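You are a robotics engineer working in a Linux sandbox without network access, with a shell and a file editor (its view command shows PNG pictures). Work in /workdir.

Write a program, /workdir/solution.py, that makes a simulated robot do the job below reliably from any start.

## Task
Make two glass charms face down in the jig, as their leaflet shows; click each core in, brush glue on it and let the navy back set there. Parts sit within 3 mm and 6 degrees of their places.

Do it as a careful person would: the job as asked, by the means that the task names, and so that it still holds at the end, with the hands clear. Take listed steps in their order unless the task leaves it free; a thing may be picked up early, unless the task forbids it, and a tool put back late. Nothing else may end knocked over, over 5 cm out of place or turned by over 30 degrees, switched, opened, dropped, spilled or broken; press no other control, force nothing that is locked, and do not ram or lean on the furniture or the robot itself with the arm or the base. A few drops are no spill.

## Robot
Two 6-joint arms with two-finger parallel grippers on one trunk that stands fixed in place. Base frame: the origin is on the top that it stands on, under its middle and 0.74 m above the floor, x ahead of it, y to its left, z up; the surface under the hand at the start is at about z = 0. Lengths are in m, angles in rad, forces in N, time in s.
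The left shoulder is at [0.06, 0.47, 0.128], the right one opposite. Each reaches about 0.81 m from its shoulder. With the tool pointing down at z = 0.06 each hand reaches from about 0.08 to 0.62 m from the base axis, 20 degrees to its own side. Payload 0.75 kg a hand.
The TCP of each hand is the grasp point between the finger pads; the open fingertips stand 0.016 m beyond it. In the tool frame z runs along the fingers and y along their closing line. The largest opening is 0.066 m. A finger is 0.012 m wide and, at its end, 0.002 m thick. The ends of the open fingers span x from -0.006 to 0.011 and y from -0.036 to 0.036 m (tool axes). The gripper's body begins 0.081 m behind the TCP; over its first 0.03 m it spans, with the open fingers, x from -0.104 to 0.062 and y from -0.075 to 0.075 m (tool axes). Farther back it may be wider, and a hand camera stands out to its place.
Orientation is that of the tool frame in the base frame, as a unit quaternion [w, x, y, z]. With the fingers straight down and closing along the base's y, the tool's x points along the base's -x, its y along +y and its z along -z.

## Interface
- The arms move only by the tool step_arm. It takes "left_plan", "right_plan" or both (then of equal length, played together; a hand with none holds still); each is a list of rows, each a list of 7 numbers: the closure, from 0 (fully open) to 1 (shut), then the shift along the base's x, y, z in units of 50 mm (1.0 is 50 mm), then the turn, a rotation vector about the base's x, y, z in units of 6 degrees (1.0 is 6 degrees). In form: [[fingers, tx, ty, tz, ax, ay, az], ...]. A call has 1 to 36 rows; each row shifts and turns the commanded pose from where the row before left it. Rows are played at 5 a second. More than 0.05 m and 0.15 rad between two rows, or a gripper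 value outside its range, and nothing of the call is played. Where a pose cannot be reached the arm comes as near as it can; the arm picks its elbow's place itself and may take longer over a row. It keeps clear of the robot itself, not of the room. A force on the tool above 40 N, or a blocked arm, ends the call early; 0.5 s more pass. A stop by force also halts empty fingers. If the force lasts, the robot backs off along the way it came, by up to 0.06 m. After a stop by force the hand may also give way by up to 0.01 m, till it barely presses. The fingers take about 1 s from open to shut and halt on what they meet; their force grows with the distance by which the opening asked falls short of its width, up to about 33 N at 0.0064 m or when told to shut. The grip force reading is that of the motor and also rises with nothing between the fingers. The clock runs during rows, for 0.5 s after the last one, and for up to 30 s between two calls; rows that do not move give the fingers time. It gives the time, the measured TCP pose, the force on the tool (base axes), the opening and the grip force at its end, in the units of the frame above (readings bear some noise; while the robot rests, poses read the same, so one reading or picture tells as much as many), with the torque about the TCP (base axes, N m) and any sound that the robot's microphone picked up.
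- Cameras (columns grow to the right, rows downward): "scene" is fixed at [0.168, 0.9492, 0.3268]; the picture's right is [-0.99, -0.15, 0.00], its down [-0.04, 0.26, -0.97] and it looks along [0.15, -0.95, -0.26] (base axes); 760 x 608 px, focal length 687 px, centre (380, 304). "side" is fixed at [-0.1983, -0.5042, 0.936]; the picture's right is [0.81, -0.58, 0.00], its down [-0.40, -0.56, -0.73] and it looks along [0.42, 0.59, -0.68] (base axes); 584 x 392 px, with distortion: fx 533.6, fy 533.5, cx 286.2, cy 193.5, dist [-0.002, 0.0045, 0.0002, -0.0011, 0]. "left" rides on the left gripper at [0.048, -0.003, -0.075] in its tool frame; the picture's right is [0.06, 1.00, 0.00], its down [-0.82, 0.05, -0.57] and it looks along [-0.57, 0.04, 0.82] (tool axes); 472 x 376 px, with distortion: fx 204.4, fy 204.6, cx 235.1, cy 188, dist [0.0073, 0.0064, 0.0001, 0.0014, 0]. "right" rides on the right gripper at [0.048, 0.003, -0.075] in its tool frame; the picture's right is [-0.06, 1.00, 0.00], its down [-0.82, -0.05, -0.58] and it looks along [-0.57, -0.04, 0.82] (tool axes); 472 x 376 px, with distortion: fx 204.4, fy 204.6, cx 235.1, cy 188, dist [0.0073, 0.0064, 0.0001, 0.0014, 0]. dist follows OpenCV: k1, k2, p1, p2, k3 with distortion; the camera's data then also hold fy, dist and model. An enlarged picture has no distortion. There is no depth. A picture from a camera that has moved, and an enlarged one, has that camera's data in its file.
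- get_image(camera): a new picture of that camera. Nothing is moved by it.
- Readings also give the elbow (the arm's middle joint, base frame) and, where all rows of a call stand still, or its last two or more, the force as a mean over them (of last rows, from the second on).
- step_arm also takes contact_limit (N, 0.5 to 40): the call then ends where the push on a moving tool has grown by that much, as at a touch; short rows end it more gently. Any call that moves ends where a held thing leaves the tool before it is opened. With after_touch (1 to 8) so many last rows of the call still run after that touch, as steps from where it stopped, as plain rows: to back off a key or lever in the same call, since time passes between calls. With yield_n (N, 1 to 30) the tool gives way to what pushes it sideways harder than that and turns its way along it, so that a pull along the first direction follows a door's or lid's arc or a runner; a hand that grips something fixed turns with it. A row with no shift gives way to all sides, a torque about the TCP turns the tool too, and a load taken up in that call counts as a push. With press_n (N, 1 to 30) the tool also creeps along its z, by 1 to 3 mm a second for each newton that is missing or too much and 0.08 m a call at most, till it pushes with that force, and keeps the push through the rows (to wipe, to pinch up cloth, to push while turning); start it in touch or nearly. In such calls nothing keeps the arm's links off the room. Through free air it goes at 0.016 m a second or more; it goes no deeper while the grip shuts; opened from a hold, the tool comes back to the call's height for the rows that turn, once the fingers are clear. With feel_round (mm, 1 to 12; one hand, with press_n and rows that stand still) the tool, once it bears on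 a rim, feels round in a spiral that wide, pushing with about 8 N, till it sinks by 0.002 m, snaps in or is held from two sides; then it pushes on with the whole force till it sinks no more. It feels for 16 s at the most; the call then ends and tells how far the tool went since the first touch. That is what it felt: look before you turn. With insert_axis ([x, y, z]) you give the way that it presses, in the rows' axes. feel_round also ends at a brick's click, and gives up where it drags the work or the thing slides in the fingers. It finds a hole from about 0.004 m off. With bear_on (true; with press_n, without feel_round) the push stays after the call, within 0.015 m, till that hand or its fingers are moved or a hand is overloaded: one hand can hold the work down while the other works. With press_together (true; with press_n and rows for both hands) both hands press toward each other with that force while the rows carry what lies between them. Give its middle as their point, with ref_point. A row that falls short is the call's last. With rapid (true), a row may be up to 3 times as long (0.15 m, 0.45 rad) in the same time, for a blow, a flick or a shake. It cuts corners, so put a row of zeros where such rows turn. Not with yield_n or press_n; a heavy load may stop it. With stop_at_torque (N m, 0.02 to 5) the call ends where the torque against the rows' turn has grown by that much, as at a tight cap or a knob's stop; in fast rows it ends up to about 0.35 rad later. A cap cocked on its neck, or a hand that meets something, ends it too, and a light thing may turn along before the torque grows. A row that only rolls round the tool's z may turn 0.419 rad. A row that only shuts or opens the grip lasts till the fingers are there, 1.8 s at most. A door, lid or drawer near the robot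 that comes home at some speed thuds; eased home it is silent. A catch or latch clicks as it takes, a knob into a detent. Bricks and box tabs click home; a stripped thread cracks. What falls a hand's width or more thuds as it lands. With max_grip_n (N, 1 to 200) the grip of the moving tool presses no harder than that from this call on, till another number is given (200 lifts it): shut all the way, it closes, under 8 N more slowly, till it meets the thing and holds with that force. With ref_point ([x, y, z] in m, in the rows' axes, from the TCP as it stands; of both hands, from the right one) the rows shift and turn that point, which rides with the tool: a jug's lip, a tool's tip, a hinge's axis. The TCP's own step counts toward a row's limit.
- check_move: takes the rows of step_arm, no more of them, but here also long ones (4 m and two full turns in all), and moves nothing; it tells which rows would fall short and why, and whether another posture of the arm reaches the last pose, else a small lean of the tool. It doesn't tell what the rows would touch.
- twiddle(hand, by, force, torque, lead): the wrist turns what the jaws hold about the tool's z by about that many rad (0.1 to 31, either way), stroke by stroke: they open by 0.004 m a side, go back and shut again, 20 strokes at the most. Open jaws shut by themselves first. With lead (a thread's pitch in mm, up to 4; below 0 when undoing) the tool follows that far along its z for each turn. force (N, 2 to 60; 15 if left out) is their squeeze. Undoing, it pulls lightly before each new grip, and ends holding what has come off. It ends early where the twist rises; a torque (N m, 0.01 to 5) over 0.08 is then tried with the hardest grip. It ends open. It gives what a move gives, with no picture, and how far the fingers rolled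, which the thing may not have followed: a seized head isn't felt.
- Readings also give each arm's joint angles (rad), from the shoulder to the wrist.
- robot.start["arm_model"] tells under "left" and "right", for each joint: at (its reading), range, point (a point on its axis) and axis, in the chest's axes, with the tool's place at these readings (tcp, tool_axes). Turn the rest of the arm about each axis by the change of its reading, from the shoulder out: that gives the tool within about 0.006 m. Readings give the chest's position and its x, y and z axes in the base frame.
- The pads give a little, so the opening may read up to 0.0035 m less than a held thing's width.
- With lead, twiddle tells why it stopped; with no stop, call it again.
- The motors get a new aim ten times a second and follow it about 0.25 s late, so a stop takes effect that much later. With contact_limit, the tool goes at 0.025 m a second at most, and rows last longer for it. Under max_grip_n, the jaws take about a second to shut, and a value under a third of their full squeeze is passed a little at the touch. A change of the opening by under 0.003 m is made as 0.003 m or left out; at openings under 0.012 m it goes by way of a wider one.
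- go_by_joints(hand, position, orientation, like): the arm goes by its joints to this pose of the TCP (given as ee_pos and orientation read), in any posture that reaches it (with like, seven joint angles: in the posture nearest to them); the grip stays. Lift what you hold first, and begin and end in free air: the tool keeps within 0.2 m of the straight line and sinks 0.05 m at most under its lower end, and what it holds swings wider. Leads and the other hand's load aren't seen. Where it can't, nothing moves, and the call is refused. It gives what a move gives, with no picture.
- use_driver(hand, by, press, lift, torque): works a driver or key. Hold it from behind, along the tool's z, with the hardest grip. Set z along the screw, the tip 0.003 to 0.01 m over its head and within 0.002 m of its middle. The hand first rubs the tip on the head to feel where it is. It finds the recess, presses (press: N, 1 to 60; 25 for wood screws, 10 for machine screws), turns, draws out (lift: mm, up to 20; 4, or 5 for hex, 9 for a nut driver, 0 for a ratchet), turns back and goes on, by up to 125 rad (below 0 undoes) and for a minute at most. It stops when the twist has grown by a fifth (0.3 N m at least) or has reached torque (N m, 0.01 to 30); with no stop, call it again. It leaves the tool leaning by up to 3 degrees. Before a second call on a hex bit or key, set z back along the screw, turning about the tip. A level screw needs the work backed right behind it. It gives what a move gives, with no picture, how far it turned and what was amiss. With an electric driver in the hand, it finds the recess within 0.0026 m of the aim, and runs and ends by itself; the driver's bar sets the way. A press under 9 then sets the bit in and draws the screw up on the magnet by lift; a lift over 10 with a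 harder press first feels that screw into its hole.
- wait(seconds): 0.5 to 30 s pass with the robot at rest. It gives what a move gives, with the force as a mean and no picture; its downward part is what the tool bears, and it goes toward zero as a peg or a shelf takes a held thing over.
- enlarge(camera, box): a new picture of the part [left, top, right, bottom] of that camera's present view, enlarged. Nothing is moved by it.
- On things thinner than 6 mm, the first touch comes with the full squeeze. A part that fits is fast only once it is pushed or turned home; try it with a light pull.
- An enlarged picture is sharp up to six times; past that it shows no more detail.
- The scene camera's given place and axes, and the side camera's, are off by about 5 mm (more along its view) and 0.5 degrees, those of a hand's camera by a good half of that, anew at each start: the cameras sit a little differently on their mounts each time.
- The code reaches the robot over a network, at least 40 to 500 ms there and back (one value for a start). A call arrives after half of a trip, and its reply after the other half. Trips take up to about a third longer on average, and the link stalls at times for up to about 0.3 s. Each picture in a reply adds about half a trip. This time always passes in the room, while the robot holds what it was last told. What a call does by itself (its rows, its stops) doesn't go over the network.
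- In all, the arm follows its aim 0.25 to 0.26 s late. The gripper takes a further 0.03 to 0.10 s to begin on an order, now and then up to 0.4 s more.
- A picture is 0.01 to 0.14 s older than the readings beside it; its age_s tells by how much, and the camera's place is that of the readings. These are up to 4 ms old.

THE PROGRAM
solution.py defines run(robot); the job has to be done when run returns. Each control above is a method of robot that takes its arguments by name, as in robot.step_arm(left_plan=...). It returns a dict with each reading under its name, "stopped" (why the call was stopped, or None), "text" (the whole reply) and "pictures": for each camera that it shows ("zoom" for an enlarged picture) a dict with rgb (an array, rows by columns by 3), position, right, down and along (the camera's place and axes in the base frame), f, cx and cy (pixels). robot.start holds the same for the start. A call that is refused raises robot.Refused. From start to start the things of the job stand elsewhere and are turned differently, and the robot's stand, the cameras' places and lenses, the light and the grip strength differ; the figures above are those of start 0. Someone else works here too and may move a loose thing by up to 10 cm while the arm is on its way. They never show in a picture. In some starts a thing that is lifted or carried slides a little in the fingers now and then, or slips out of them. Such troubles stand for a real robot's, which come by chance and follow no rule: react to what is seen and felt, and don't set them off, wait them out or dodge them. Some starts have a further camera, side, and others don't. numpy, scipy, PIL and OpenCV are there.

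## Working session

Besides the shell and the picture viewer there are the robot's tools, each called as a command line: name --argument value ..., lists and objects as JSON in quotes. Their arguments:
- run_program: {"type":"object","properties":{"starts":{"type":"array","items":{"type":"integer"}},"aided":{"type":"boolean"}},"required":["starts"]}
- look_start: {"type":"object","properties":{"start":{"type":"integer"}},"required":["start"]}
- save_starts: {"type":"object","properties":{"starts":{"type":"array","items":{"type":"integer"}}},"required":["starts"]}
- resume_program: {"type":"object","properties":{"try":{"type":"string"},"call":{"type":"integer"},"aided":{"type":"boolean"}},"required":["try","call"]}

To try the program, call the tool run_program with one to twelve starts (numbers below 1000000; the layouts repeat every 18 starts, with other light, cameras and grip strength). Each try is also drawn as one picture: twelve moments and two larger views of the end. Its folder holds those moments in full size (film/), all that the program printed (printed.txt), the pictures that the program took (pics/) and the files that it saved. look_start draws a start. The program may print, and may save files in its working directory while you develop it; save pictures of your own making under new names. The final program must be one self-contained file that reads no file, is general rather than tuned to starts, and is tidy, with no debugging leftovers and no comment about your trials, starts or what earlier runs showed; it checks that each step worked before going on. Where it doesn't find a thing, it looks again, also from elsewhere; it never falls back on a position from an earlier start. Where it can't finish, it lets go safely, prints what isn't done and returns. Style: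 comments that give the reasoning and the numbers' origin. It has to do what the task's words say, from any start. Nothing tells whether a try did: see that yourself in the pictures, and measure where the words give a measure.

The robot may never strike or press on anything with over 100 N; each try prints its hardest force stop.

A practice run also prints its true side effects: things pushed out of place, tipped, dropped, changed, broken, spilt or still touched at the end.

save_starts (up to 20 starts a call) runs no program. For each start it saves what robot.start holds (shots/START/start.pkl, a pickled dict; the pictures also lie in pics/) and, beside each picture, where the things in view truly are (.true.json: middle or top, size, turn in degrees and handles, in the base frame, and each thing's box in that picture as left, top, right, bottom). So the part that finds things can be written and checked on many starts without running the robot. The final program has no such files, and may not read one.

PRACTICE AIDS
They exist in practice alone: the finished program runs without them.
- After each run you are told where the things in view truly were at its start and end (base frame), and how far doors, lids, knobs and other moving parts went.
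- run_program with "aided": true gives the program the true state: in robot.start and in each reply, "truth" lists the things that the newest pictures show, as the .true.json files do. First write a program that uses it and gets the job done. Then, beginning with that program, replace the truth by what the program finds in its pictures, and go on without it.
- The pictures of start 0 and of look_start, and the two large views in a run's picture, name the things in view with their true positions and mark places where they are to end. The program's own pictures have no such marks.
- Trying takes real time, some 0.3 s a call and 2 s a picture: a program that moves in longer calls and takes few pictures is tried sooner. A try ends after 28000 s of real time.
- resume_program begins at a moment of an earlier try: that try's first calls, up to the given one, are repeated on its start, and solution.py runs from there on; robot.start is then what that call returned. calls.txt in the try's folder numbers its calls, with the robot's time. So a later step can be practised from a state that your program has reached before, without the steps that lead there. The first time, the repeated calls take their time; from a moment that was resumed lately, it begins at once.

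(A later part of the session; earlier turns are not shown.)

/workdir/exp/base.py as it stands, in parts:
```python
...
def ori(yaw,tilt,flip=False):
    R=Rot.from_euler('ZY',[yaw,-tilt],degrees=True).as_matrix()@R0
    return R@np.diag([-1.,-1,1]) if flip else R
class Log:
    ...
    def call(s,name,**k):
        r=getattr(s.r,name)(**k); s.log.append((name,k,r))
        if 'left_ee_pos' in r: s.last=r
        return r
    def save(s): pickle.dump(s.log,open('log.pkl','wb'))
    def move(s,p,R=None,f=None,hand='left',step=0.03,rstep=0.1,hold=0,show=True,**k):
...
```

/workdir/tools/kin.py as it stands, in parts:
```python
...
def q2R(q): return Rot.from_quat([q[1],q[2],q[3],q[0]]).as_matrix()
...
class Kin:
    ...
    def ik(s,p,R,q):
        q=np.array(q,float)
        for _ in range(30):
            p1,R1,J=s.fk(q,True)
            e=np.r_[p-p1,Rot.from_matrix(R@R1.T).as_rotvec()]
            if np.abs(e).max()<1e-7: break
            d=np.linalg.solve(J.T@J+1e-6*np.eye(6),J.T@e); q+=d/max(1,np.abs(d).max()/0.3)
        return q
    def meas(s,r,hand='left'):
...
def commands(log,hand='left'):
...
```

```bash
cd /workdir; python3 -c "import matplotlib; print(matplotlib.__version__)"; cat > /tmp/a.py <<'E'
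import sys,pickle; sys.path.insert(0,'tools')
from kin import *
np.set_printoptions(linewidth=200,suppress=True,precision=2)
log=pickle.load(open(sys.argv[1]+'/log.pkl','rb')); K=Kin(log[0][2])
q0=None
for p,R,r in commands(log):
    q=K.meas(r); qc=K.ik(p,R,q)
    if q0 is None or np.abs(qc-q0).max()>0.08: q0=qc
    print('%5.1f'%r['time'],'qc',' '.join('%3.0f'%x for x in (qc-q0)*1e3),'| q',' '.join('%5.1f'%x for x in (q-q0)*1e3),'| F',' '.join('%3.0f'%x for x in r['left_contact_force']))
E
python3 /tmp/a.py runs/005_start0
```

```text
  2.8 qc   0   0   0   0   0   0 | q  -7.0  -9.2   1.1   8.9   0.4  -2.6 | F   0  -0   5
  4.4 qc   0   0  -0  -0   0   0 | q  -5.1  -7.3   2.7   5.8  -3.6  -2.8 | F   0  -0   5
  6.0 qc   0   0  -0  -0   0   0 | q  -5.0  -7.3   3.7   5.5  -4.4  -2.6 | F   0   1   4
  7.6 qc   0   0  -0   0   0   0 | q  -5.1  -7.3   4.7   5.5  -3.8  -2.3 | F   0   1   4
  9.2 qc   0   0  -0   0   0   0 | q  -4.8  -7.0   5.2   5.6  -4.1  -2.2 | F  -0   1   3
 10.0 qc   0   0  -0   0   0   0 | q  -4.9  -6.4   5.0   5.5  -4.0  -2.2 | F  -0   2   4
 10.8 qc   0   0  -0  -0   0   0 | q  -4.3  -6.3   5.2   5.4  -4.1  -1.9 | F   0   2   3
 11.6 qc   0   0  -0  -0   0   0 | q  -4.2  -5.2   5.3   5.8  -4.4  -1.9 | F   0   1   4
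 12.4 qc   0   0  -0  -0   0   0 | q  -3.7  -5.2   6.1   5.3  -5.7  -2.8 | F  -1   2   3
 13.4 qc   2  -0  -0   0  -0   0 | q  -3.7  -5.1   6.5   5.3  -5.8  -2.8 | F   1  -2   4
 14.4 qc   4  -0   0   0  -0  -0 | q  -4.7  -5.3   6.8  14.8  -5.5 -15.9 | F   0  -1   2
 15.4 qc   6  -0   0   0  -0  -0 | q  -4.7  -5.2   7.1  14.8  -5.6 -15.9 | F   1  -1   2
 16.4 qc   8  -0   0   0  -0  -0 | q  -2.1  -5.3   8.0  14.6  -6.2 -13.6 | F   1  -0   2
 17.5 qc  10  -0   0   0  -0  -0 | q   1.5  -5.0   8.3  10.8  -6.6 -12.9 | F   1  -2   3
 18.5 qc  12  -0   0   0  -0  -0 | q   6.8  -5.5   9.0   8.0  -6.1  -9.2 | F   2  -1   3
 19.5 qc  14  -0   0   0  -0  -0 | q   6.9  -5.4   9.6   8.5  -6.2  -9.2 | F   1  -1   3
 20.5 qc  16  -0   0   0  -0   0 | q  10.6  -5.2  10.1   6.5  -6.3  -4.2 | F  -0   0   1
 21.5 qc  18  -0  -0  -0  -0   0 | q  14.3  -5.0  10.1   4.6  -6.3   0.7 | F   0   1   1
 22.5 qc  20  -0  -0  -0  -0   0 | q  15.8  -4.6  10.0   2.4  -6.0   0.9 | F   0   0   2
 23.5 qc  22  -0  -0  -0   0   0 | q  19.8  -5.2  11.1   0.8  -6.4   0.2 | F   1  -0   1
 24.5 qc  24  -0  -0  -0  -0   0 | q  20.6  -5.0  11.2   0.7  -6.5   0.6 | F  -0   0   2
 25.5 qc  22   0  -0  -0   0   0 | q  21.1  -5.1  11.8   0.3  -6.6   0.8 | F   1  -1   2
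 26.5 qc  20  -0  -0  -0   0   0 | q  20.9  -5.2  12.2   0.2  -6.6   0.8 | F   0  -2   2
 27.5 qc  18  -0  -0  -0  -0   0 | q  21.0  -5.1  12.5   0.3  -6.7   0.8 | F   1  -2   2
 28.5 qc  16  -0  -0  -0  -0   0 | q  19.1  -4.9  11.9   1.0  -6.2  -1.3 | F  -0  -2   1
 29.6 qc  14  -0  -0  -0  -0   0 | q  15.7  -5.1  12.4   2.7  -1.2  -3.7 | F  -2   2  -2
 30.6 qc  12  -0  -0  -0   0   0 | q  11.6  -4.8  11.4   5.6  -1.2  -4.5 | F   0  -2   2
 31.6 qc  10  -0  -0  -0   0   0 | q  11.6  -4.8  11.3   5.2  -1.9  -4.4 | F  -1  -1   3
 32.6 qc   8  -0  -0  -0  -0   0 | q   8.3  -4.3  11.3   5.8  -2.3  -8.2 | F  -1  -1   2
 33.6 qc   6  -0  -0  -0   0   0 | q   7.2  -4.3  12.3   1.9  -4.2   0.3 | F  -1  -1   2
 34.6 qc   4  -0  -0  -0  -0   0 | q   5.5  -4.1  12.3   2.1  -4.4   0.4 | F   2  -4   2
 35.6 qc   2  -0  -0  -0  -0   0 | q   1.9  -4.1  12.5   1.9  -4.6  -1.7 | F  -1  -0   2
 36.6 qc   0  -0  -0  -0  -0   0 | q   0.5  -4.0  12.3   2.4  -4.7  -3.5 | F  -1  -1   2
 37.6 qc  -2  -0   0  -0  -0   0 | q  -0.4  -4.5  13.5   2.0  -6.1  -6.1 | F  -0  -1   1
 38.7 qc  -4  -0  -0  -0  -0   0 | q  -2.5  -4.2  12.9   0.6  -6.9  -1.0 | F   0  -1   3
 39.7 qc  -6  -0   0  -0  -0   0 | q  -2.6  -4.3  13.4   0.6  -8.0  -1.0 | F  -1  -0   2
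 40.7 qc  -8  -0   0  -0  -0   0 | q  -5.2  -4.0  13.3   0.8  -8.2  -1.1 | F  -1  -0   1
 41.7 qc -10  -0   0  -0  -0   0 | q  -8.2  -4.3  13.6   0.8  -8.2  -3.0 | F  -2   1   2
 42.8 qc -12  -0   0  -0  -0   0 | q -14.2  -3.6  13.0   7.6  -7.7  -6.9 | F  -4   5  -2
 43.8 qc -14  -0   0  -0  -0   0 | q -14.5  -3.7  12.4   5.4  -6.4  -6.5 | F  -2   2  -1
 44.8 qc -16  -0   0  -0  -0   0 | q -16.6  -3.4  11.8   5.3  -2.6  -9.2 | F  -4   6  -2
 45.8 qc -18  -0   0   0  -0   0 | q -20.1  -2.8  10.6   7.1  -2.4 -13.6 | F  -3   2  -2
 46.8 qc -20  -0  -0  -0  -0   0 | q -20.4  -2.7  10.4   4.8  -2.8  -6.1 | F   1  -1   2
 47.8 qc -22  -0  -0  -0  -0   0 | q -23.3  -2.7  11.5   4.7  -4.3  -6.1 | F  -0  -0   2
 48.9 qc -24  -0   0  -0  -0   0 | q -23.7  -2.5  11.6   4.7  -4.4  -6.3 | F  -0  -2   2
 49.9 qc -22  -0   0  -0  -0   0 | q -23.9  -2.3  11.5   4.7  -4.6  -6.3 | F  -0  -1   2
 50.9 qc -20  -0   0  -0  -0   0 | q -23.9  -2.3  11.5   4.7  -4.6  -6.3 | F  -0   1   2
 51.9 qc -18  -0   0  -0  -0   0 | q -21.7  -2.2  11.5   3.0  -4.6  -2.7 | F   1  -0   0
 52.9 qc -16  -0   0  -0  -0   0 | q -19.6  -2.4  11.5   2.0  -4.4   0.2 | F   0  -0   2
 53.9 qc -14  -0   0  -0  -0   0 | q -18.4  -2.3  11.6   1.9  -4.7  -4.1 | F   1  -0   2
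 54.9 qc -12  -0   0  -0  -0   0 | q -17.5  -2.7  12.2   1.9  -5.6  -3.7 | F   2  -1   2
 55.9 qc -10  -0   0  -0  -0   0 | q -15.2  -2.7  12.1   2.1  -5.5  -3.6 | F   0  -2   0
 56.9 qc  -8  -0   0  -0  -0   0 | q -10.3  -3.4  12.7   1.8  -6.4   0.3 | F   3  -2   2
 57.9 qc  -6  -0   0  -0  -0   0 | q -10.2  -3.5  13.0   2.7  -6.0  -2.3 | F   1  -1   0
 58.9 qc  -4  -0   0  -0  -0   0 | q  -9.8  -3.2  12.8   2.9  -6.2  -2.2 | F   2  -2   0
 60.0 qc  -2  -0   0  -0  -0   0 | q  -6.6  -3.5  13.2   2.4  -6.0  -2.7 | F   2  -2   2
 61.0 qc   0  -0   0  -0  -0   0 | q  -4.7  -3.0  13.4   2.4  -6.3  -1.3 | F   2   0   1
 62.0 qc   0   2   0  -0  -0   0 | q  -3.0  -3.0  13.6   1.1  -8.1   2.0 | F   2  -1   2
 63.0 qc   0   4   0   0  -0  -0 | q  -2.7  -3.1  13.5  11.3  -3.5 -13.3 | F  -4   4  -1
 64.0 qc   0   6   0   0  -0  -0 | q  -3.0  -2.5  12.9  11.6  -3.5 -12.7 | F  -4   4   1
 65.0 qc   0   8   0   0  -0  -0 | q  -3.0  -2.1  12.3  11.6  -3.4 -12.7 | F  -3   3   3
 66.0 qc   0  10   0   0  -0  -0 | q  -3.5  -0.9  12.3  11.6  -6.0 -12.8 | F  -3   3   3
 67.0 qc   0  12   0   0  -0  -0 | q  -3.9  -0.5  13.2  12.2 -12.7 -13.5 | F   1  -1   5
 68.0 qc   0  14   0   0  -0  -0 | q  -4.3   2.9  13.2  11.3 -11.1 -12.9 | F  -3   3   1
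 69.0 qc   0  16   0   0  -0  -0 | q  -4.5   4.0  13.2  11.6 -11.5 -13.1 | F  -1   1   4
 70.0 qc   0  18   0   0  -0  -0 | q  -4.6   4.5  13.1  11.4 -10.5 -13.1 | F  -2   1   3
 71.0 qc   0  20   0   0  -0  -0 | q  -4.7   7.6  12.9  11.2  -9.4 -13.1 | F  -3   3   1
 72.0 qc   0  22   0   0  -0  -0 | q  -4.8   7.5  13.0  11.1  -9.3 -13.1 | F  -2   4  -0
 73.0 qc   0  24   0   0  -0  -0 | q  -4.9   8.1  12.9  11.7  -8.9 -12.9 | F  -2   1   2
 74.0 qc   0  22   0   0  -0  -0 | q  -5.1   8.2  13.1  11.6  -8.9 -13.0 | F  -2   2   1
 75.0 qc   0  20   0   0  -0  -0 | q  -5.4   8.2  13.3  12.6  -9.0 -13.5 | F  -3   3   0
 76.0 qc   0  18   0   0  -0  -0 | q  -5.4   8.5  13.1  12.0  -8.0 -13.4 | F  -4   4   0
 77.1 qc   0  16   0   0  -0  -0 | q  -4.9   8.6  13.4   6.4  -7.8 -11.5 | F   0   2   1
 78.1 qc   0  14   0   0  -0  -0 | q  -4.7   8.7  13.5   6.5  -7.9 -11.5 | F   0   2  -1
 79.1 qc   0  12   0   0  -0  -0 | q  -4.8   9.0  12.6   6.1  -4.7 -11.1 | F  -1   1  -2
 80.1 qc  -0  10   0   0  -0  -0 | q  -4.9   8.9  12.5   7.0  -4.4 -11.3 | F   0   1   0
 81.1 qc  -0   8   0   0  -0  -0 | q  -4.8   9.0  12.4   7.1  -4.5 -11.3 | F  -0   1  -2
 82.1 qc  -0   6   0   0  -0  -0 | q  -4.5   9.0  12.1   6.0  -2.3 -11.1 | F  -1   3  -3
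 83.1 qc  -0   4   0   0  -0  -0 | q  -4.7   8.7  12.1   9.3  -4.3 -11.2 | F   1  -4   0
 84.1 qc  -0   2   0   0  -0  -0 | q  -4.9   8.7  12.0   9.6  -4.3 -10.5 | F   2  -2  -2
 85.1 qc  -0   0   0   0  -0  -0 | q  -4.9   8.5  12.0   9.6  -4.2 -10.5 | F   0  -0  -4
 86.1 qc  -0  -2   0   0  -0  -0 | q  -3.3   8.4  11.8   2.8  -4.2  -3.9 | F   4  -4  -1
 87.1 qc   0  -4   0   0  -0  -0 | q  -3.0   8.3  11.7   2.4  -4.1  -4.6 | F   2  -3  -4
 88.1 qc   0  -6   0   0  -0  -0 | q  -3.0   8.1  11.7   2.4  -4.0  -4.6 | F   3  -2  -3
 89.1 qc   0  -8   0   0  -0  -0 | q  -3.0   7.7  11.5   2.4  -2.6  -4.6 | F   2  -3  -5
 90.1 qc   0 -10   0   0  -0  -0 | q  -3.1   6.8  12.1   0.9  -6.2  -2.3 | F   5  -8  -1
 91.2 qc  -0 -12   0  -0  -0   0 | q  -1.5   6.7  12.0   0.4  -6.0   0.2 | F   5  -6  -3
 92.2 qc  -0 -14   0  -0  -0   0 | q  -1.3   5.7  12.1   0.5  -5.4   0.2 | F   4  -5  -4
 93.2 qc  -0 -16   0  -0  -0   0 | q  -1.3   4.7  12.3   0.5  -4.1   0.2 | F   3  -4  -6
 94.2 qc  -0 -18   0  -0  -0   0 | q  -1.1   2.8  12.3   0.6  -1.5   0.2 | F   3  -3  -5
 95.2 qc  -0 -20   0  -0  -0   0 | q  -1.4  -1.4  12.0   1.5  -6.7  -0.7 | F   5  -8  -1
 96.2 qc  -0 -22   0  -0  -0   0 | q  -0.9  -2.8  12.0   1.6  -6.3   0.4 | F   3  -5  -4
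 97.2 qc  -0 -24   0  -0  -0   0 | q  -0.7  -3.7  12.2   2.3  -6.6   0.4 | F   3  -4  -3
 98.2 qc  -0 -22   0  -0  -0   0 | q  -1.3  -5.3  11.8   2.0  -5.8   0.2 | F   4  -7  -3
 99.2 qc  -0 -20   0  -0  -0   0 | q  -1.4  -5.7  12.2   2.2  -6.7   0.2 | F   4  -7  -3
100.2 qc  -0 -18   0  -0  -0   0 | q  -1.6  -6.3  12.6   2.7  -6.8  -1.1 | F   5  -7  -1
101.3 qc  -0 -16   0  -0  -0   0 | q  -1.2  -6.1  12.4   7.0  -6.1  -3.0 | F   3  -5  -1
102.3 qc   0 -14   0  -0  -0   0 | q  -1.4  -6.7  12.8   6.9  -6.2  -3.1 | F   3  -4  -2
103.3 qc   0 -12   0  -0  -0   0 | q  -1.7  -6.9  13.0   7.4  -6.0  -2.1 | F   4  -4  -0
104.3 qc   0 -10   0  -0  -0   0 | q  -1.8  -7.0  13.1   7.4  -5.9  -2.2 | F   1  -1  -3
105.4 qc   0  -8   0  -0  -0   0 | q  -2.4  -7.3  13.1   7.2  -5.8  -2.3 | F  -0  -2  -1
106.4 qc   0  -6   0  -0  -0   0 | q  -2.7  -7.2  13.0   7.3  -5.9  -2.5 | F  -1  -2  -0
107.4 qc   0  -4   0  -0  -0   0 | q  -2.6  -7.1  13.2   7.3  -5.9  -2.5 | F   2  -3   2
108.4 qc   0  -2  -0  -0  -0   0 | q  -2.3  -7.3  13.5   2.1  -6.0   0.9 | F  -1   3  -0
109.4 qc   0  -0  -0  -0  -0   0 | q  -2.1  -7.3  13.5   2.0  -6.0   1.0 | F  -1   1   1
110.4 qc   0  -0   2  -0   0   0 | q  -1.7  -7.1  13.6   1.0  -6.1   2.6 | F   1   0   1
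111.4 qc   0  -0   4  -0   0   0 | q  -1.8  -7.6  15.3   0.7  -5.4   2.6 | F   3  -3   3
112.5 qc   0  -0   6  -0   0   0 | q  -1.8  -7.2  18.6   0.3  -8.5   2.0 | F   3  -2   3
113.5 qc   0  -0   8   0  -0  -0 | q  -2.7  -7.0  18.8  10.9  -8.5 -13.5 | F   0  -1   2
114.5 qc   0  -0  10   0  -0  -0 | q  -3.7  -6.6  19.2  11.7  -8.0 -14.8 | F   1  -3   2
115.5 qc   0  -0  12   0  -0  -0 | q  -3.7  -6.9  24.0  11.1 -10.0 -14.6 | F   3  -3   4
116.5 qc   0  -0  14  -0  -0   0 | q  -2.6  -7.2  29.5   0.8 -11.5   0.6 | F   2  -1   1
117.5 qc   0  -0  16   0  -0  -0 | q  -4.4  -7.1  29.3  11.0 -11.3 -14.8 | F   1  -1   2
118.5 qc   0  -0  18   0  -0  -0 | q  -4.6  -6.6  29.4  11.4 -10.9 -14.9 | F   0  -1   1
119.5 qc   0  -0  20   0  -0  -0 | q  -5.6  -7.1  30.6  11.4 -11.5 -15.3 | F   2  -3   4
120.5 qc   0  -0  22   0  -0  -0 | q  -5.1  -7.0  33.3  10.4 -11.8 -15.0 | F   3  -3   3
121.5 qc   0  -0  24   0  -0  -0 | q  -5.6  -7.3  36.1   7.3  -8.9 -13.7 | F  -0   0   1
122.5 qc   0  -0  22   0  -0  -0 | q  -5.5  -7.5  36.5   9.1  -9.4 -16.1 | F  -2   2  -0
123.5 qc   0  -0  20   0  -0  -0 | q  -5.3  -7.1  35.9   8.3  -6.0 -15.0 | F  -2   6  -1
124.5 qc   0  -0  18  -0  -0   0 | q  -3.4  -6.7  35.3   4.2  -6.2  -1.4 | F  -2   4  -1
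125.5 qc   0  -0  16  -0  -0   0 | q  -3.1  -6.3  34.2   3.7  -5.7  -0.1 | F  -3   5  -1
126.5 qc   0  -0  14  -0  -0   0 | q  -3.0  -5.7  30.6   3.4  -6.1   0.7 | F  -4   8  -2
127.5 qc   0  -0  12   0  -0   0 | q  -2.9  -5.5  29.6   4.0  -5.6  -6.1 | F  -2   3  -1
128.6 qc   0  -0  10  -0  -0   0 | q  -3.0  -5.5  26.9   4.6  -5.9  -5.4 | F  -3   5  -3
129.6 qc  -0  -0   8   0  -0   0 | q  -3.1  -5.0  25.6   4.6  -5.4  -5.5 | F  -4   6  -1
130.6 qc  -0  -0   6  -0  -0   0 | q  -3.0  -5.3  24.9   4.9  -6.0  -5.5 | F  -3   6  -1
131.6 qc   0  -0   4   0  -0   0 | q  -2.8  -4.8  20.8   4.5  -4.1  -5.4 | F  -3   4  -1
132.6 qc  -0  -0   2   0  -0  -0 | q  -2.7  -5.2  20.4   4.2  -4.5  -5.3 | F  -3   6  -3
133.6 qc   0  -0   0   0  -0   0 | q  -2.9  -5.9  16.7   5.0  -2.7  -6.0 | F  -4   5  -0
134.6 qc  -0  -0  -2   0  -0  -0 | q  -3.0  -5.6  15.4   4.3  -2.2  -5.6 | F  -3   5  -3
135.7 qc   0  -0  -4   0  -0  -0 | q  -3.0  -5.2  10.9   4.2  -1.1  -6.0 | F  -3   5  -2
136.7 qc  -0  -0  -6   0  -0  -0 | q  -3.0  -5.1  10.4   4.3  -1.0  -3.7 | F  -1   4  -0
137.7 qc  -0  -0  -8   0  -0  -0 | q  -2.8  -5.1   9.8   4.2  -0.9  -3.6 | F  -3   5  -2
138.7 qc   0  -0 -10   0  -0   0 | q  -2.4  -4.9   6.6   7.4  -1.2  -4.8 | F  -2   2  -1
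139.7 qc  -0  -0 -12   0  -0   0 | q  -2.6  -4.9   5.4   7.9  -1.3  -5.0 | F  -4   5  -2
140.7 qc   0  -0 -14   0  -0  -0 | q  -3.0  -4.6   1.2   8.7  -1.4  -6.6 | F  -4   5  -3
141.7 qc  -0  -0 -16   0  -0  -0 | q  -3.1  -4.1  -0.0   8.6  -0.9  -6.6 | F  -3   6  -3
142.7 qc  -0  -0 -18   0  -0  -0 | q  -2.9  -5.0  -1.5   8.3  -0.6  -6.5 | F  -5   6  -4
143.7 qc  -0  -0 -20   0  -0  -0 | q  -3.9  -4.7  -5.1   9.2   1.5  -8.2 | F  -5   6  -2
144.7 qc  -0  -0 -22   0   0  -0 | q  -4.7  -4.3  -8.6   8.8   3.0  -8.7 | F  -4   6  -3
145.7 qc  -0  -0 -24   0  -0  -0 | q  -4.8  -4.4  -9.3   8.8   3.1  -8.7 | F  -3   6  -3
146.7 qc  -0  -0 -22   0   0  -0 | q  -4.8  -4.6  -9.6   8.6   2.5  -8.2 | F  -4   5  -2
147.7 qc   0  -0 -20   0   0  -0 | q  -4.7  -3.8 -10.8   8.7   2.7  -8.2 | F  -2   3   0
148.7 qc   0  -0 -18   0   0   0 | q  -4.7  -3.7 -10.6   8.9   0.3  -8.2 | F   1  -2   3
149.7 qc   0  -0 -16   0  -0   0 | q  -4.9  -4.1  -9.2   8.8  -1.4  -8.2 | F   0  -0   3
150.7 qc   0  -0 -14   0  -0   0 | q  -4.8  -3.8  -5.6   8.3  -4.6  -7.8 | F   3  -3   4
151.7 qc   0   0 -12  -0   0   0 | q  -3.3  -3.4  -5.4   2.0  -3.8  -2.1 | F   2  -1   2
152.7 qc   0   0 -10  -0   0   0 | q  -1.6  -4.5  -2.5   1.2  -4.6   0.9 | F   3  -2   3
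153.7 qc   0   0  -8  -0   0   0 | q  -1.3  -3.8  -2.7   4.4  -3.0   0.2 | F   0  -1   0
154.7 qc   0   0  -6  -0   0   0 | q  -1.3  -3.5  -0.9   3.6  -2.0   0.3 | F   1  -3   2
155.7 qc   0   0  -4  -0   0   0 | q  -1.5  -3.4   3.5   4.5  -3.4   0.5 | F   2  -5   4
156.8 qc   0  -0  -2  -0  -0   0 | q  -1.2  -3.8   8.1   4.0  -8.9   0.5 | F   2  -3   3
157.8 qc   0  -0  -0  -0  -0   0 | q  -1.3  -3.2  11.3   4.0 -13.2   0.6 | F   2  -3   3
158.8 qc   0  -0  -0  -0   2   0 | q  -1.7  -3.7  11.8   3.9  -1.7   0.6 | F  -2   3  -1
159.8 qc   0  -0  -0  -0   4   0 | q  -1.7  -3.5  11.6   4.3  -1.2   0.5 | F  -2   2  -1
160.8 qc   0  -0  -0  -0   6   0 | q  -2.0  -3.1  11.0   5.3  -0.7  -0.0 | F  -2   2  -2
161.8 qc   0  -0  -0  -0   8   0 | q  -2.2  -3.1  10.4   5.9   0.5  -1.3 | F   0  -1  -0
162.8 qc   0  -0  -0  -0  10   0 | q  -2.3  -3.6  11.5   5.8   0.0  -1.3 | F   2  -3   0
163.8 qc   0  -0   0  -0  12   0 | q  -2.1  -3.7  12.3   6.5   0.9  -1.1 | F   3  -5   1
164.8 qc   0  -0   0  -0  14   0 | q  -2.1  -3.2  13.1   5.7   4.8  -1.8 | F  -0   0  -2
165.8 qc   0  -0   0  -0  16   0 | q  -2.1  -3.4  13.3   7.1   5.5  -2.8 | F   0  -3   0
166.8 qc   0  -0   0  -0  18   0 | q  -2.4  -3.6  13.5   3.5   9.6  -2.8 | F  -1  -0  -2
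167.8 qc   0  -0   0  -0  20   0 | q  -2.4  -3.5  13.6   3.5   9.5  -2.8 | F   0  -0   1
168.8 qc   0  -0   0   0  22   0 | q  -3.6  -3.4  13.2   9.1  14.3  -8.2 | F  -2   3  -1
169.8 qc   0  -0   0  -0  24   0 | q  -3.3  -3.4  13.2   3.6  14.7  -4.4 | F  -1   2  -1
170.9 qc   0  -0   0  -0  22   0 | q  -3.3  -3.4  13.2   3.6  14.7  -4.4 | F  -1   2   0
171.9 qc   0  -0   0  -0  20   0 | q  -3.2  -3.1  12.8   3.6  14.9  -4.4 | F  -1   2  -1
172.9 qc   0  -0   0  -0  18   0 | q  -3.4  -3.1  12.8   3.7  12.5  -4.5 | F   1   0   2
173.9 qc   0  -0   0  -0  16   0 | q  -1.8  -3.0  12.7   2.0  13.0  -0.8 | F   0   1  -1
174.9 qc   0  -0   0  -0  14   0 | q  -1.8  -3.1  12.6   2.0  13.1  -0.8 | F  -1   2  -1
175.9 qc   0  -0   0  -0  12   0 | q  -1.7  -2.6  12.1   2.0  13.2  -0.7 | F  -2   2  -1
176.9 qc   0  -0   0  -0  10   0 | q  -2.9  -2.5  11.9   5.9   5.7  -2.8 | F   2  -4   2
177.9 qc   0  -0   0  -0   8   0 | q  -2.9  -3.1  12.5   5.9   5.1  -2.8 | F  -1   0  -0
178.9 qc   0  -0   0  -0   6   0 | q  -2.8  -2.4  12.0   5.9   5.1  -2.7 | F   0   0   1
179.9 qc   0  -0   0   0   4   0 | q  -2.8  -2.4  12.0   5.9   5.1  -2.7 | F  -1   0   1
180.9 qc   0  -0   0   0   2  -0 | q  -2.8  -2.8  12.2   5.5   4.7  -2.6 | F   0   0   0
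181.9 qc  -0  -0   0   0  -0  -0 | q  -2.8  -2.6  11.9   5.5   4.6  -2.7 | F  -4   5  -0
182.9 qc   0  -0   0  -0  -2   0 | q  -3.5  -2.4  11.4  10.0  -3.0  -3.3 | F   1  -2   2
183.9 qc   0  -0   0   0  -4   0 | q  -3.4  -2.3  11.3  10.0  -3.0  -3.3 | F  -2   0   0
185.0 qc   0  -0   0   0  -6  -0 | q  -3.5  -2.4  11.1  10.0  -3.0  -3.3 | F  -2   1   0
186.0 qc   0  -0   0   0  -8  -0 | q  -3.6  -2.8  11.9   1.4  -8.1  -4.2 | F   1   0   2
187.0 qc   0  -0   0  -0 -10   0 | q  -3.7  -2.9  11.8   3.9 -15.5  -4.0 | F   0  -2   2
188.0 qc   0  -0   0  -0 -12   0 | q  -3.6  -2.8  11.9   4.0 -15.6  -3.9 | F   2  -2   2
189.0 qc   0  -0   0  -0 -14   0 | q  -3.4  -2.8  12.3   3.4 -17.6  -4.1 | F  -0  -1   2
190.0 qc   0  -0   0   0 -16   0 | q  -3.4  -2.8  12.3   3.4 -17.6  -4.1 | F  -1   0   2
191.2 qc   0  -0   0   0 -18  -0 | q  -3.5  -3.0  12.4   4.0 -18.0  -4.2 | F  -1   0   2
192.2 qc   0  -0   0  -0 -20   0 | q  -3.5  -2.8  12.8   5.7 -26.8  -4.5 | F   2  -2   1
193.2 qc   0  -0   0  -0 -22   0 | q  -3.5  -2.7  13.0   5.1 -26.7  -4.4 | F   1  -2   2
194.2 qc   0  -0   0   0 -24   0 | q  -4.3  -2.6  12.9   8.0 -26.6  -5.8 | F  -2   2   0
195.2 qc   0  -0   0   0 -22   0 | q  -4.2  -2.5  12.7   7.6 -27.0  -5.7 | F  -2   2   0
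196.2 qc   0  -0   0   0 -20   0 | q  -5.5  -2.5  12.6   8.1 -27.0  -7.5 | F   0  -2   0
197.2 qc   0  -0   0   0 -18   0 | q  -5.6  -2.8  13.1   8.1 -27.2  -7.5 | F   2  -3   1
198.2 qc   0  -0   0  -0 -16   0 | q  -5.3  -2.4  12.2   3.5 -22.5  -4.8 | F  -2   3  -2
199.2 qc   0  -0   0  -0 -14   0 | q  -4.7  -2.3  12.2   2.6 -22.6  -4.2 | F   1   0  -0
200.3 qc   0  -0   0  -0 -12   0 | q  -4.7  -2.6  12.4   2.6 -22.4  -4.2 | F   1  -0  -1
201.3 qc   0  -0   0   0 -10   0 | q  -4.5  -2.8  12.3   7.5 -16.1  -6.5 | F  -2   2  -2
202.3 qc   0  -0   0   0  -8   0 | q  -4.7  -2.8  12.2   7.8 -14.9  -6.7 | F  -1   0  -1
203.3 qc   0  -0   0   0  -6   0 | q  -4.7  -2.8  12.2   7.8 -14.9  -6.7 | F  -0   0  -1
204.3 qc   0  -0   0   0  -4   0 | q  -4.7  -2.8  12.2   7.8 -14.9  -6.7 | F  -0  -0   0
205.3 qc   0  -0   0  -0  -2   0 | q  -3.5  -2.8  12.3   2.4 -15.0  -0.9 | F   2  -1  -1
206.3 qc   0  -0   0  -0  -0   0 | q  -3.3  -2.7  12.5   1.9 -14.6  -0.8 | F   1  -1   0Traceback (most recent call last):
  File "<string>", line 1, in <module>
    import matplotlib; print(matplotlib.__version__)
    ^^^^^^^^^^^^^^^^^
ModuleNotFoundError: No module named 'matplotlib'
```

```bash
cd /workdir; cat > exp/e3.py <<'E'
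def run(robot):
    L=Log(robot); K=Kin(robot.start); rng=np.random.default_rng(0)
    def err(T): return (np.array(L.last['left_ee_pos'])-T)*1e3
    def rot(R): return np.degrees(Rot.from_matrix(q2R(L.last['left_orientation'])@R.T).as_rotvec())
    try:
        R=ori(-45,20); T=np.array([0.30,0.15,0.08])
        L.move(T,R,show=False,hold=3)
        print('repeat from 8 mm above')
        for i in range(6):
            L.move(T+[0,0,0.008],show=False); L.move(T,step=0.002,hold=2,show=False); print(err(T).round(1),rot(R).round(1))
        print('repeat from 20 mm above')
        for i in range(5):
            L.move(T+[0,0,0.02],show=False); L.move(T,step=0.004,hold=2,show=False); print(err(T).round(1),rot(R).round(1))
        print('contact_limit from 10 mm above')
        for i in range(5):
            L.move(T+[0,0,0.01],show=False); L.move(T,step=0.002,hold=2,show=False,contact_limit=30); print(err(T).round(1),rot(R).round(1))
        print('iterate')
        for t in range(5):
            G=T+rng.uniform(-1,1,3)*0.004; out=[]
            for i in range(12):
                e=err(G); L.move(L.cp['left']-0.7e-3*e,hold=1,show=False); out.append(' '.join('%.1f'%x for x in err(G)))
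            print(' | '.join(out))
        print('descent')
        L.move(T+[0,0,0.015],show=False,hold=2)
        for i in range(12):
            L.move(L.cp['left']-[0,0,0.002],hold=1,show=False); print(err(T).round(1),rot(R).round(1))
    finally:
        L.save()
E
cat exp/base.py tools/kin.py exp/e3.py > solution.py
```

```text
(no output)
```

run_program --starts '[3]'

```text
start 3: the program ran to its end; ended at 143 s after 106 calls; force stops 0; side effects: none; picture: runs/006_start3/film.png
truly, at the start (base frame, m): brass bezel middle [0.108, 0.164, 0.004], turned -178.0 degrees; glass cabochon middle [0.207, 0.392, 0.018], turned -69.0 degrees; picture disc middle [0.307, 0.355, 0.019], turned -69.0 degrees; navy card back middle [0.374, 0.381, 0.019], turned -69.0 degrees; brass bezel middle [0.411, 0.147, 0.004], turned -1.0 degrees; glass cabochon middle [0.235, -0.088, 0.018], turned -74.0 degrees; picture disc middle [0.293, 0.002, 0.019], turned -74.0 degrees; navy card back middle [0.362, 0.021, 0.019], turned -74.0 degrees; inked core middle [0.281, 0.421, 0.02], turned -69.0 degrees; inked core middle [0.312, -0.066, 0.02], turned -74.0 degrees; album page middle [0.375, -0.463, 0.017], turned -90.0 degrees; album page middle [0.375, -0.551, 0.017], turned -90.0 degrees; album front cover middle [0.375, -0.375, 0.018], turned -90.0 degrees; album leaflet middle [0.559, -0.375, 0.133], turned -90.0 degrees; page board middle [0.375, -0.375, 0.008], turned -90.0 degrees; nut board middle [0.245, -0.525, 0.004], turned -90.0 degrees
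truly, at the end (base frame, m): brass bezel middle [0.108, 0.164, 0.004], turned -178.0 degrees; glass cabochon middle [0.207, 0.392, 0.018], turned -69.0 degrees; picture disc middle [0.307, 0.355, 0.019], turned -69.0 degrees; navy card back middle [0.374, 0.381, 0.019], turned -69.0 degrees; brass bezel middle [0.411, 0.147, 0.004], turned -1.0 degrees; glass cabochon middle [0.235, -0.088, 0.018], turned -74.0 degrees; picture disc middle [0.293, 0.002, 0.019], turned -74.0 degrees; navy card back middle [0.362, 0.021, 0.019], turned -74.0 degrees; inked core middle [0.281, 0.421, 0.02], turned -69.0 degrees; inked core middle [0.312, -0.066, 0.02], turned -74.0 degrees; album page middle [0.375, -0.463, 0.017], turned -90.0 degrees; right layer board middle [0.298, -0.034, 0.022], turned -74.0 degrees; album page middle [0.375, -0.551, 0.017], turned -90.0 degrees; album front cover middle [0.375, -0.375, 0.018], turned -90.0 degrees; brush glue middle [0.375, -0.048, 0.068], turned -74.0 degrees; album leaflet middle [0.559, -0.375, 0.133], turned -90.0 degrees
repeat from 8 mm above
[-0.5  1.   2.7] [-0.5  0.2  0.1]
[-2.7  1.6  1.4] [-0.2  0.3 -0.1]
[-1.7  2.3  1.4] [-0.2  0.3 -0.1]
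[-1.3  1.9  2.3] [-0.2  0.3 -0.1]
[-2.1  1.4  2.2] [-0.2  0.3  0. ]
[-2.7  1.2  2.1] [-0.2  0.2 -0.1]
repeat from 20 mm above
[-1.4 -0.4  4.3] [-0.7 -0.1 -0.3]
[-1.3  0.5  5.1] [-0.6 -0.1 -0.2]
[-1.   0.8  5.1] [-0.6 -0.1 -0.1]
[-1.4  0.9  4.5] [-0.5  0.  -0.1]
[-1.4  0.9  5.7] [-0.6 -0.1 -0.1]
contact_limit from 10 mm above
[-1.4  0.4  4.2] [-0.6 -0.1 -0.1]
[-1.4  0.7  4. ] [-0.5  0.  -0.1]
[-2.2  1.7  3.1] [-0.4  0.1 -0.1]
[-2.1  2.   3.4] [-0.4  0.2 -0.1]
[-1.9  1.2  3.6] [-0.4  0.1 -0.1]
iterate
-1.9 1.4 1.7 | -2.0 1.8 -0.7 | -1.1 2.1 -2.8 | 0.7 -0.2 0.2 | 0.8 -0.5 0.4 | 0.7 -0.7 0.6 | 0.6 -1.0 0.5 | 0.5 -0.9 0.4 | 0.6 -1.2 0.3 | 0.1 -0.6 -0.5 | -0.1 -0.3 -0.8 | -0.1 -0.2 -1.1
2.4 -0.6 -7.3 | 0.2 1.3 -3.6 | -0.6 2.6 -3.9 | -0.7 2.4 -2.8 | -0.2 -1.0 1.0 | -0.1 -1.4 1.5 | -0.0 -1.4 1.9 | 1.1 -1.4 2.0 | 0.3 -0.8 0.7 | -0.1 -0.2 -0.2 | -0.2 -0.1 -0.2 | -0.2 -0.0 -0.2
-2.8 2.2 3.0 | -1.5 1.5 3.5 | -0.1 0.6 3.2 | 0.5 0.1 1.7 | 0.8 -0.7 1.5 | 1.4 -1.8 1.7 | 1.0 -1.3 0.2 | -0.1 -0.0 -1.2 | -0.3 0.2 -1.5 | -0.5 0.3 -1.7 | -0.7 0.4 -2.0 | -1.4 1.6 -2.3
-1.1 -0.0 4.2 | 0.4 0.3 2.9 | 0.9 -0.5 2.6 | 1.5 -1.7 2.5 | 0.7 -0.4 -0.2 | 0.5 -0.2 -0.7 | 0.2 0.1 -1.0 | -1.5 -0.2 -1.8 | -1.7 -0.1 -2.0 | -1.7 0.9 -2.3 | -1.3 2.5 -2.5 | -0.2 1.0 -0.1
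0.3 1.9 -0.2 | 0.6 0.5 1.0 | 0.3 0.0 0.7 | 0.6 -0.6 0.7 | 0.5 -1.0 0.8 | 0.5 -1.0 0.7 | 0.3 -1.1 0.6 | 0.3 -1.1 0.4 | -0.4 -0.2 -0.5 | -0.6 0.1 -0.8 | -0.6 0.3 -1.0 | -0.6 0.1 -1.1
descent
[-1.8  2.1  6.4] [ 0.8  0.7 -0.1]
[-1.7  1.8  6.5] [ 0.6  0.7 -0.1]
[-1.5  0.8  6.6] [ 0.2  0.5 -0.2]
[-1.3  0.5  6.5] [ 0.1  0.4 -0.1]
[-0.7 -0.1  6.4] [-0.2  0.2 -0.2]
[-1.   0.   5.4] [-0.2  0.2 -0.2]
[-0.4 -0.6  5.3] [-0.5  0.  -0.1]
[-0.9  0.1  3.5] [-0.5  0.  -0.1]
[-1.3  0.7  2.1] [-0.6 -0.1 -0.1]
[-1.5  0.5 -0.4] [-0.6 -0.1 -0. ]
[-1.5  0.8 -2.5] [-0.6  0.  -0. ]
[-1.4  0.3 -4.4] [-0.6  0.  -0. ]
```

```bash
cd /workdir; cat runs/006*/printed.txt
```

```text
repeat from 8 mm above
[-0.5  1.   2.7] [-0.5  0.2  0.1]
[-2.7  1.6  1.4] [-0.2  0.3 -0.1]
[-1.7  2.3  1.4] [-0.2  0.3 -0.1]
[-1.3  1.9  2.3] [-0.2  0.3 -0.1]
[-2.1  1.4  2.2] [-0.2  0.3  0. ]
[-2.7  1.2  2.1] [-0.2  0.2 -0.1]
repeat from 20 mm above
[-1.4 -0.4  4.3] [-0.7 -0.1 -0.3]
[-1.3  0.5  5.1] [-0.6 -0.1 -0.2]
[-1.   0.8  5.1] [-0.6 -0.1 -0.1]
[-1.4  0.9  4.5] [-0.5  0.  -0.1]
[-1.4  0.9  5.7] [-0.6 -0.1 -0.1]
contact_limit from 10 mm above
[-1.4  0.4  4.2] [-0.6 -0.1 -0.1]
[-1.4  0.7  4. ] [-0.5  0.  -0.1]
[-2.2  1.7  3.1] [-0.4  0.1 -0.1]
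[-2.1  2.   3.4] [-0.4  0.2 -0.1]
[-1.9  1.2  3.6] [-0.4  0.1 -0.1]
iterate
-1.9 1.4 1.7 | -2.0 1.8 -0.7 | -1.1 2.1 -2.8 | 0.7 -0.2 0.2 | 0.8 -0.5 0.4 | 0.7 -0.7 0.6 | 0.6 -1.0 0.5 | 0.5 -0.9 0.4 | 0.6 -1.2 0.3 | 0.1 -0.6 -0.5 | -0.1 -0.3 -0.8 | -0.1 -0.2 -1.1
2.4 -0.6 -7.3 | 0.2 1.3 -3.6 | -0.6 2.6 -3.9 | -0.7 2.4 -2.8 | -0.2 -1.0 1.0 | -0.1 -1.4 1.5 | -0.0 -1.4 1.9 | 1.1 -1.4 2.0 | 0.3 -0.8 0.7 | -0.1 -0.2 -0.2 | -0.2 -0.1 -0.2 | -0.2 -0.0 -0.2
-2.8 2.2 3.0 | -1.5 1.5 3.5 | -0.1 0.6 3.2 | 0.5 0.1 1.7 | 0.8 -0.7 1.5 | 1.4 -1.8 1.7 | 1.0 -1.3 0.2 | -0.1 -0.0 -1.2 | -0.3 0.2 -1.5 | -0.5 0.3 -1.7 | -0.7 0.4 -2.0 | -1.4 1.6 -2.3
-1.1 -0.0 4.2 | 0.4 0.3 2.9 | 0.9 -0.5 2.6 | 1.5 -1.7 2.5 | 0.7 -0.4 -0.2 | 0.5 -0.2 -0.7 | 0.2 0.1 -1.0 | -1.5 -0.2 -1.8 | -1.7 -0.1 -2.0 | -1.7 0.9 -2.3 | -1.3 2.5 -2.5 | -0.2 1.0 -0.1
0.3 1.9 -0.2 | 0.6 0.5 1.0 | 0.3 0.0 0.7 | 0.6 -0.6 0.7 | 0.5 -1.0 0.8 | 0.5 -1.0 0.7 | 0.3 -1.1 0.6 | 0.3 -1.1 0.4 | -0.4 -0.2 -0.5 | -0.6 0.1 -0.8 | -0.6 0.3 -1.0 | -0.6 0.1 -1.1
descent
[-1.8  2.1  6.4] [ 0.8  0.7 -0.1]
[-1.7  1.8  6.5] [ 0.6  0.7 -0.1]
[-1.5  0.8  6.6] [ 0.2  0.5 -0.2]
[-1.3  0.5  6.5] [ 0.1  0.4 -0.1]
[-0.7 -0.1  6.4] [-0.2  0.2 -0.2]
[-1.   0.   5.4] [-0.2  0.2 -0.2]
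[-0.4 -0.6  5.3] [-0.5  0.  -0.1]
[-0.9  0.1  3.5] [-0.5  0.  -0.1]
[-1.3  0.7  2.1] [-0.6 -0.1 -0.1]
[-1.5  0.5 -0.4] [-0.6 -0.1 -0. ]
[-1.5  0.8 -2.5] [-0.6  0.  -0. ]
[-1.4  0.3 -4.4] [-0.6  0.  -0. ]
```

```bash
cd /workdir; cat > /tmp/a.py <<'E'
import sys,pickle; sys.path.insert(0,'tools')
from kin import *
log=pickle.load(open(sys.argv[1]+'/log.pkl','rb')); K=Kin(log[0][2])
q0=None
C=commands(log)
for p,R,r in C[int(sys.argv[2]):int(sys.argv[3])]:
    q=K.meas(r); qc=K.ik(p,R,q)
    if q0 is None: q0=qc; print(q0)
    print('qc',' '.join('%3.0f'%x for x in (qc-q0)*1e3),'| q',' '.join('%5.1f'%x for x in (q-q0)*1e3),'| d',' '.join('%3.0f'%x for x in (q-qc)*1e3))
E
python3 /tmp/a.py runs/006_start3 45 82
```

```text
[ 0.95645666  0.05189663  2.06392803 -0.09196338  0.68429606  0.23145982]
qc   0   0   0   0   0   0 | q  -2.2  11.1   2.9   8.3  -1.1  -8.4 | d  -2  11   3   8  -1  -8
qc   3 -13  -3   0  16   2 | q  -0.5  -1.9   4.4   9.0  14.2  -7.4 | d  -4  11   8   9  -2 -10
qc   5 -15 -10   0  26   3 | q  -0.1  -2.5   3.8   8.9  24.5  -8.7 | d  -5  13  14   9  -1 -12
qc   7 -14 -21   0  36   5 | q   0.6  -2.6  -1.1   8.4  32.9  -8.5 | d  -7  12  20   8  -3 -13
qc   9 -13 -31   0  44   6 | q   5.0  -3.2 -13.5   8.0  39.4  -4.0 | d  -4  10  18   8  -5 -10
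qc   7 -13 -28   1  42   4 | q   5.2  -3.1 -15.1   8.1  40.1  -4.0 | d  -2  10  13   7  -1  -8
qc   5 -14 -23   1  37   2 | q   5.0  -4.4 -15.0   8.6  40.0  -4.1 | d  -0   9   8   7   3  -6
qc   4 -14 -18   2  32   0 | q   2.7  -4.3 -14.9   8.5  36.3  -6.2 | d  -1   9   3   7   4  -6
qc   4 -15 -11   1  26   1 | q   3.1  -4.6  -9.5   8.7  31.5  -5.9 | d  -1  10   2   8   5  -7
qc   3 -16  -8   1  24   1 | q   3.0  -5.1  -5.1   8.6  27.5  -5.8 | d  -0  11   3   8   3  -7
qc   3 -16  -8   1  25   0 | q   3.0  -5.9  -4.0   8.6  26.3  -5.8 | d   0  10   4   7   2  -6
qc   2 -16  -9   2  25  -1 | q   2.9  -6.4  -3.2   8.6  25.9  -5.8 | d   1  10   5   7   1  -5
qc  -6  -6 -14   5  20 -10 | q  -5.2  -6.9  -3.1  12.1  24.7 -16.1 | d   0  -1  11   7   5  -6
qc  -8   4 -20   6  15 -12 | q  -7.2  -7.0  -3.1  12.7  17.5 -18.5 | d   0 -11  17   7   3  -6
qc  -8  13 -21   5   8 -12 | q  -8.9  -3.9  -4.9  13.1  12.2 -20.4 | d  -1 -17  16   8   4  -8
qc  -8  18 -19   4   1 -11 | q  -9.4   0.5  -4.7  13.1   6.3 -20.4 | d  -2 -17  14   9   5 -10
qc  -7  19 -17   3  -3  -9 | q  -9.1   2.2  -5.1  13.2   1.9 -20.5 | d  -2 -17  11  10   5 -12
qc  -6  19 -12   2  -7  -7 | q  -8.9   2.9  -5.7  13.1  -3.3 -20.4 | d  -3 -16   6  11   4 -13
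qc  -6  16  -4   2 -12  -6 | q  -9.0   2.9   0.5  13.4 -10.7 -18.4 | d  -3 -13   4  12   2 -12
qc  -6  13   1   2 -14  -6 | q  -8.6   2.3   6.1  12.4 -12.3 -16.3 | d  -3 -10   5  11   1 -11
qc  -6  11  -1   2 -11  -6 | q  -8.7   2.7   6.4  12.7 -11.5 -15.6 | d  -3  -8   7  11  -1  -9
qc  -6  10  -3   2  -7  -7 | q  -8.1   3.0   7.2  12.1 -12.0 -15.5 | d  -2  -7  10  10  -5  -8
qc  -7   9  -6   3  -3  -9 | q  -7.8   3.2   7.7  12.0 -12.1 -15.3 | d  -1  -5  14   9  -9  -7
qc  -7   7 -10   4   2 -10 | q  -7.7   3.1   6.8  11.4  -2.7 -15.4 | d  -0  -4  17   7  -5  -5
qc -13  16 -16   7  -1 -17 | q -13.8   3.5  -0.9  15.3  -2.5 -24.8 | d  -1 -12  15   8  -2  -7
qc -15  22 -13   7 -10 -19 | q -17.6   8.0  -2.6  17.2  -3.8 -29.2 | d  -3 -14  11  10   6 -11
qc -14  26 -10   6 -17 -16 | q -17.6   9.9  -2.6  17.2  -9.2 -27.2 | d  -4 -16   8  12   8 -11
qc -13  27  -5   4 -23 -14 | q -17.3  11.5  -2.5  16.8 -17.0 -26.9 | d  -5 -16   2  13   6 -13
qc -12  26   4   3 -31 -12 | q -17.3  12.2   7.1  15.0 -26.8 -24.9 | d  -5 -14   3  12   4 -12
qc -12  24   6   3 -31 -11 | q -17.3  12.6   8.4  15.0 -28.3 -24.9 | d  -6 -12   3  12   2 -13
qc -11  22   6   3 -29 -11 | q -17.0  12.6   9.5  15.0 -28.0 -25.6 | d  -6 -10   3  12   1 -15
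qc -11  21   5   3 -27 -11 | q -12.6  12.7  11.8  13.4 -28.1 -20.2 | d  -2  -8   6  11  -1 -10
qc -13  20   2   5 -22 -15 | q -12.4  12.7  12.2  13.5 -28.2 -20.1 | d   1  -7  11   9  -6  -5
qc -16  19  -3   7 -17 -20 | q -13.8  12.6  12.8  13.4 -24.2 -23.3 | d   3  -6  16   6  -7  -3
qc -18  19 -10   9 -11 -23 | q -17.8  12.6  11.6  16.7 -17.2 -28.8 | d   0  -7  22   8  -6  -6
qc -17  22 -20   9  -3 -23 | q -17.6  12.6   2.7  16.9 -10.5 -29.0 | d  -0  -9  23   8  -7  -6
qc  -8  26 -42   6  15 -13 | q  -8.3  12.7 -18.4  14.5   6.8 -18.5 | d  -1 -13  23   9  -8  -6
```

```bash
cd /workdir; cat >> exp/base.py <<'E'
def proj(p,P):
    d=np.array(P)-p['position']; z=d@p['along']
    return np.array([p['cx']+p['f']*(d@p['right'])/z,p['cy']+p['f']*(d@p['down'])/z])
def zoom_at(L,cam,pic,P,k):
    H,W=pic['rgb'].shape[:2]; u,v=proj(pic,P); w,h=W/k,H/k
    u=np.clip(u-w/2,0,W-w); v=np.clip(v-h/2,0,H-h)
    return L.call('enlarge',camera=cam,box=[float(u),float(v),float(u+w),float(v+h)])
E
cat > exp/e4.py <<'E'
def run(robot):
    L=Log(robot)
    try:
        p=robot.start['pictures']['scene']
        for P in ([0.405,0.185,0.004],[0.187,0.374,0.018],[0.269,0.307,0.019],[0.341,0.309,0.019],[0.267,0.377,0.02],[0.29,0.19,0.02],[0.29,0.11,0.02],[0.324,-0.062,0.065],[0.379,-0.065,0.008]):
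            zoom_at(L,'scene',p,P,6)
        # hand camera straight above things
        for P in ([0.405,0.185,0.004],[0.187,0.374,0.018],[0.29,0.15,0.02]):
            L.move([P[0]+0.02,P[1],0.2],ori(0,0),show=False)
            L.move([P[0]+0.02,P[1],P[2]+0.06],ori(0,0),hold=2)
            r=L.call('get_image',camera='left'); pic=r['pictures']['left']
            zoom_at(L,'left',pic,P,2.5)
            L.move([P[0]+0.02,P[1],0.2],ori(0,0),show=False)
    finally:
        L.save()
E
cat exp/base.py tools/kin.py exp/e4.py > solution.py
```

```text
(no output)
```

run_program --starts '[6]' --aided true

```text
start 6: the program ran to its end; ended at 23 s after 24 calls; force stops 0; side effects: none; picture: runs/007_start6/film.png
truly, at the start (base frame, m): brass bezel middle [0.405, 0.185, 0.004], turned -65.0 degrees; glass cabochon middle [0.187, 0.374, 0.018], turned -88.0 degrees; picture disc middle [0.269, 0.307, 0.019], turned -88.0 degrees; navy card back middle [0.341, 0.309, 0.019], turned -88.0 degrees; brass bezel middle [0.379, -0.065, 0.008], turned -175.0 degrees; glass cabochon middle [0.18, -0.086, 0.018], turned -80.0 degrees; picture disc middle [0.247, -0.004, 0.019], turned -80.0 degrees; navy card back middle [0.318, 0.009, 0.019], turned -80.0 degrees; inked core middle [0.267, 0.377, 0.02], turned -88.0 degrees; inked core middle [0.259, -0.073, 0.02], turned -80.0 degrees; album page middle [0.375, -0.463, 0.017], turned -90.0 degrees; album page middle [0.375, -0.551, 0.017], turned -90.0 degrees; album front cover middle [0.375, -0.375, 0.018], turned -90.0 degrees; album leaflet middle [0.559, -0.375, 0.133], turned -90.0 degrees; page board middle [0.375, -0.375, 0.008], turned -90.0 degrees; nut board middle [0.245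, -0.525, 0.004], turned -90.0 degrees
truly, at the end (base frame, m): brass bezel middle [0.405, 0.185, 0.004], turned -65.0 degrees; glass cabochon middle [0.187, 0.374, 0.018], turned -88.0 degrees; picture disc middle [0.269, 0.307, 0.019], turned -88.0 degrees; navy card back middle [0.341, 0.309, 0.019], turned -88.0 degrees; brass bezel middle [0.379, -0.065, 0.008], turned -175.0 degrees; glass cabochon middle [0.18, -0.086, 0.018], turned -80.0 degrees; picture disc middle [0.247, -0.004, 0.019], turned -80.0 degrees; navy card back middle [0.318, 0.009, 0.019], turned -80.0 degrees; inked core middle [0.267, 0.377, 0.02], turned -88.0 degrees; inked core middle [0.259, -0.073, 0.02], turned -80.0 degrees; album page middle [0.375, -0.463, 0.017], turned -90.0 degrees; album page middle [0.375, -0.551, 0.017], turned -90.0 degrees; album front cover middle [0.375, -0.375, 0.018], turned -90.0 degrees; album leaflet middle [0.559, -0.375, 0.133], turned -90.0 degrees; page board middle [0.375, -0.375, 0.008], turned -90.0 degrees; brush glue middle [0.323, -0.062, 0.068], turned -80.0 degrees
11 t 7.1 cmd [0.425 0.185 0.064] err mm [-0.8  0.8  3. ] deg [ 0.11 -0.46 -0.34] F [2.1, -1.6, 4.4] gap 0.0659 0.1 None []
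16 t 14.1 cmd [0.207 0.374 0.078] err mm [-1.3  0.1  5. ] deg [-0.23 -0.92 -0.34] F [-0.1, -1.2, 5.3] gap 0.0659 0.0 None []
21 t 20.9 cmd [0.31 0.15 0.08] err mm [-2.2  0.1  3.4] deg [ 0.   -0.46 -0.34] F [0.9, -1.0, 5.1] gap 0.0659 0.0 None []
```

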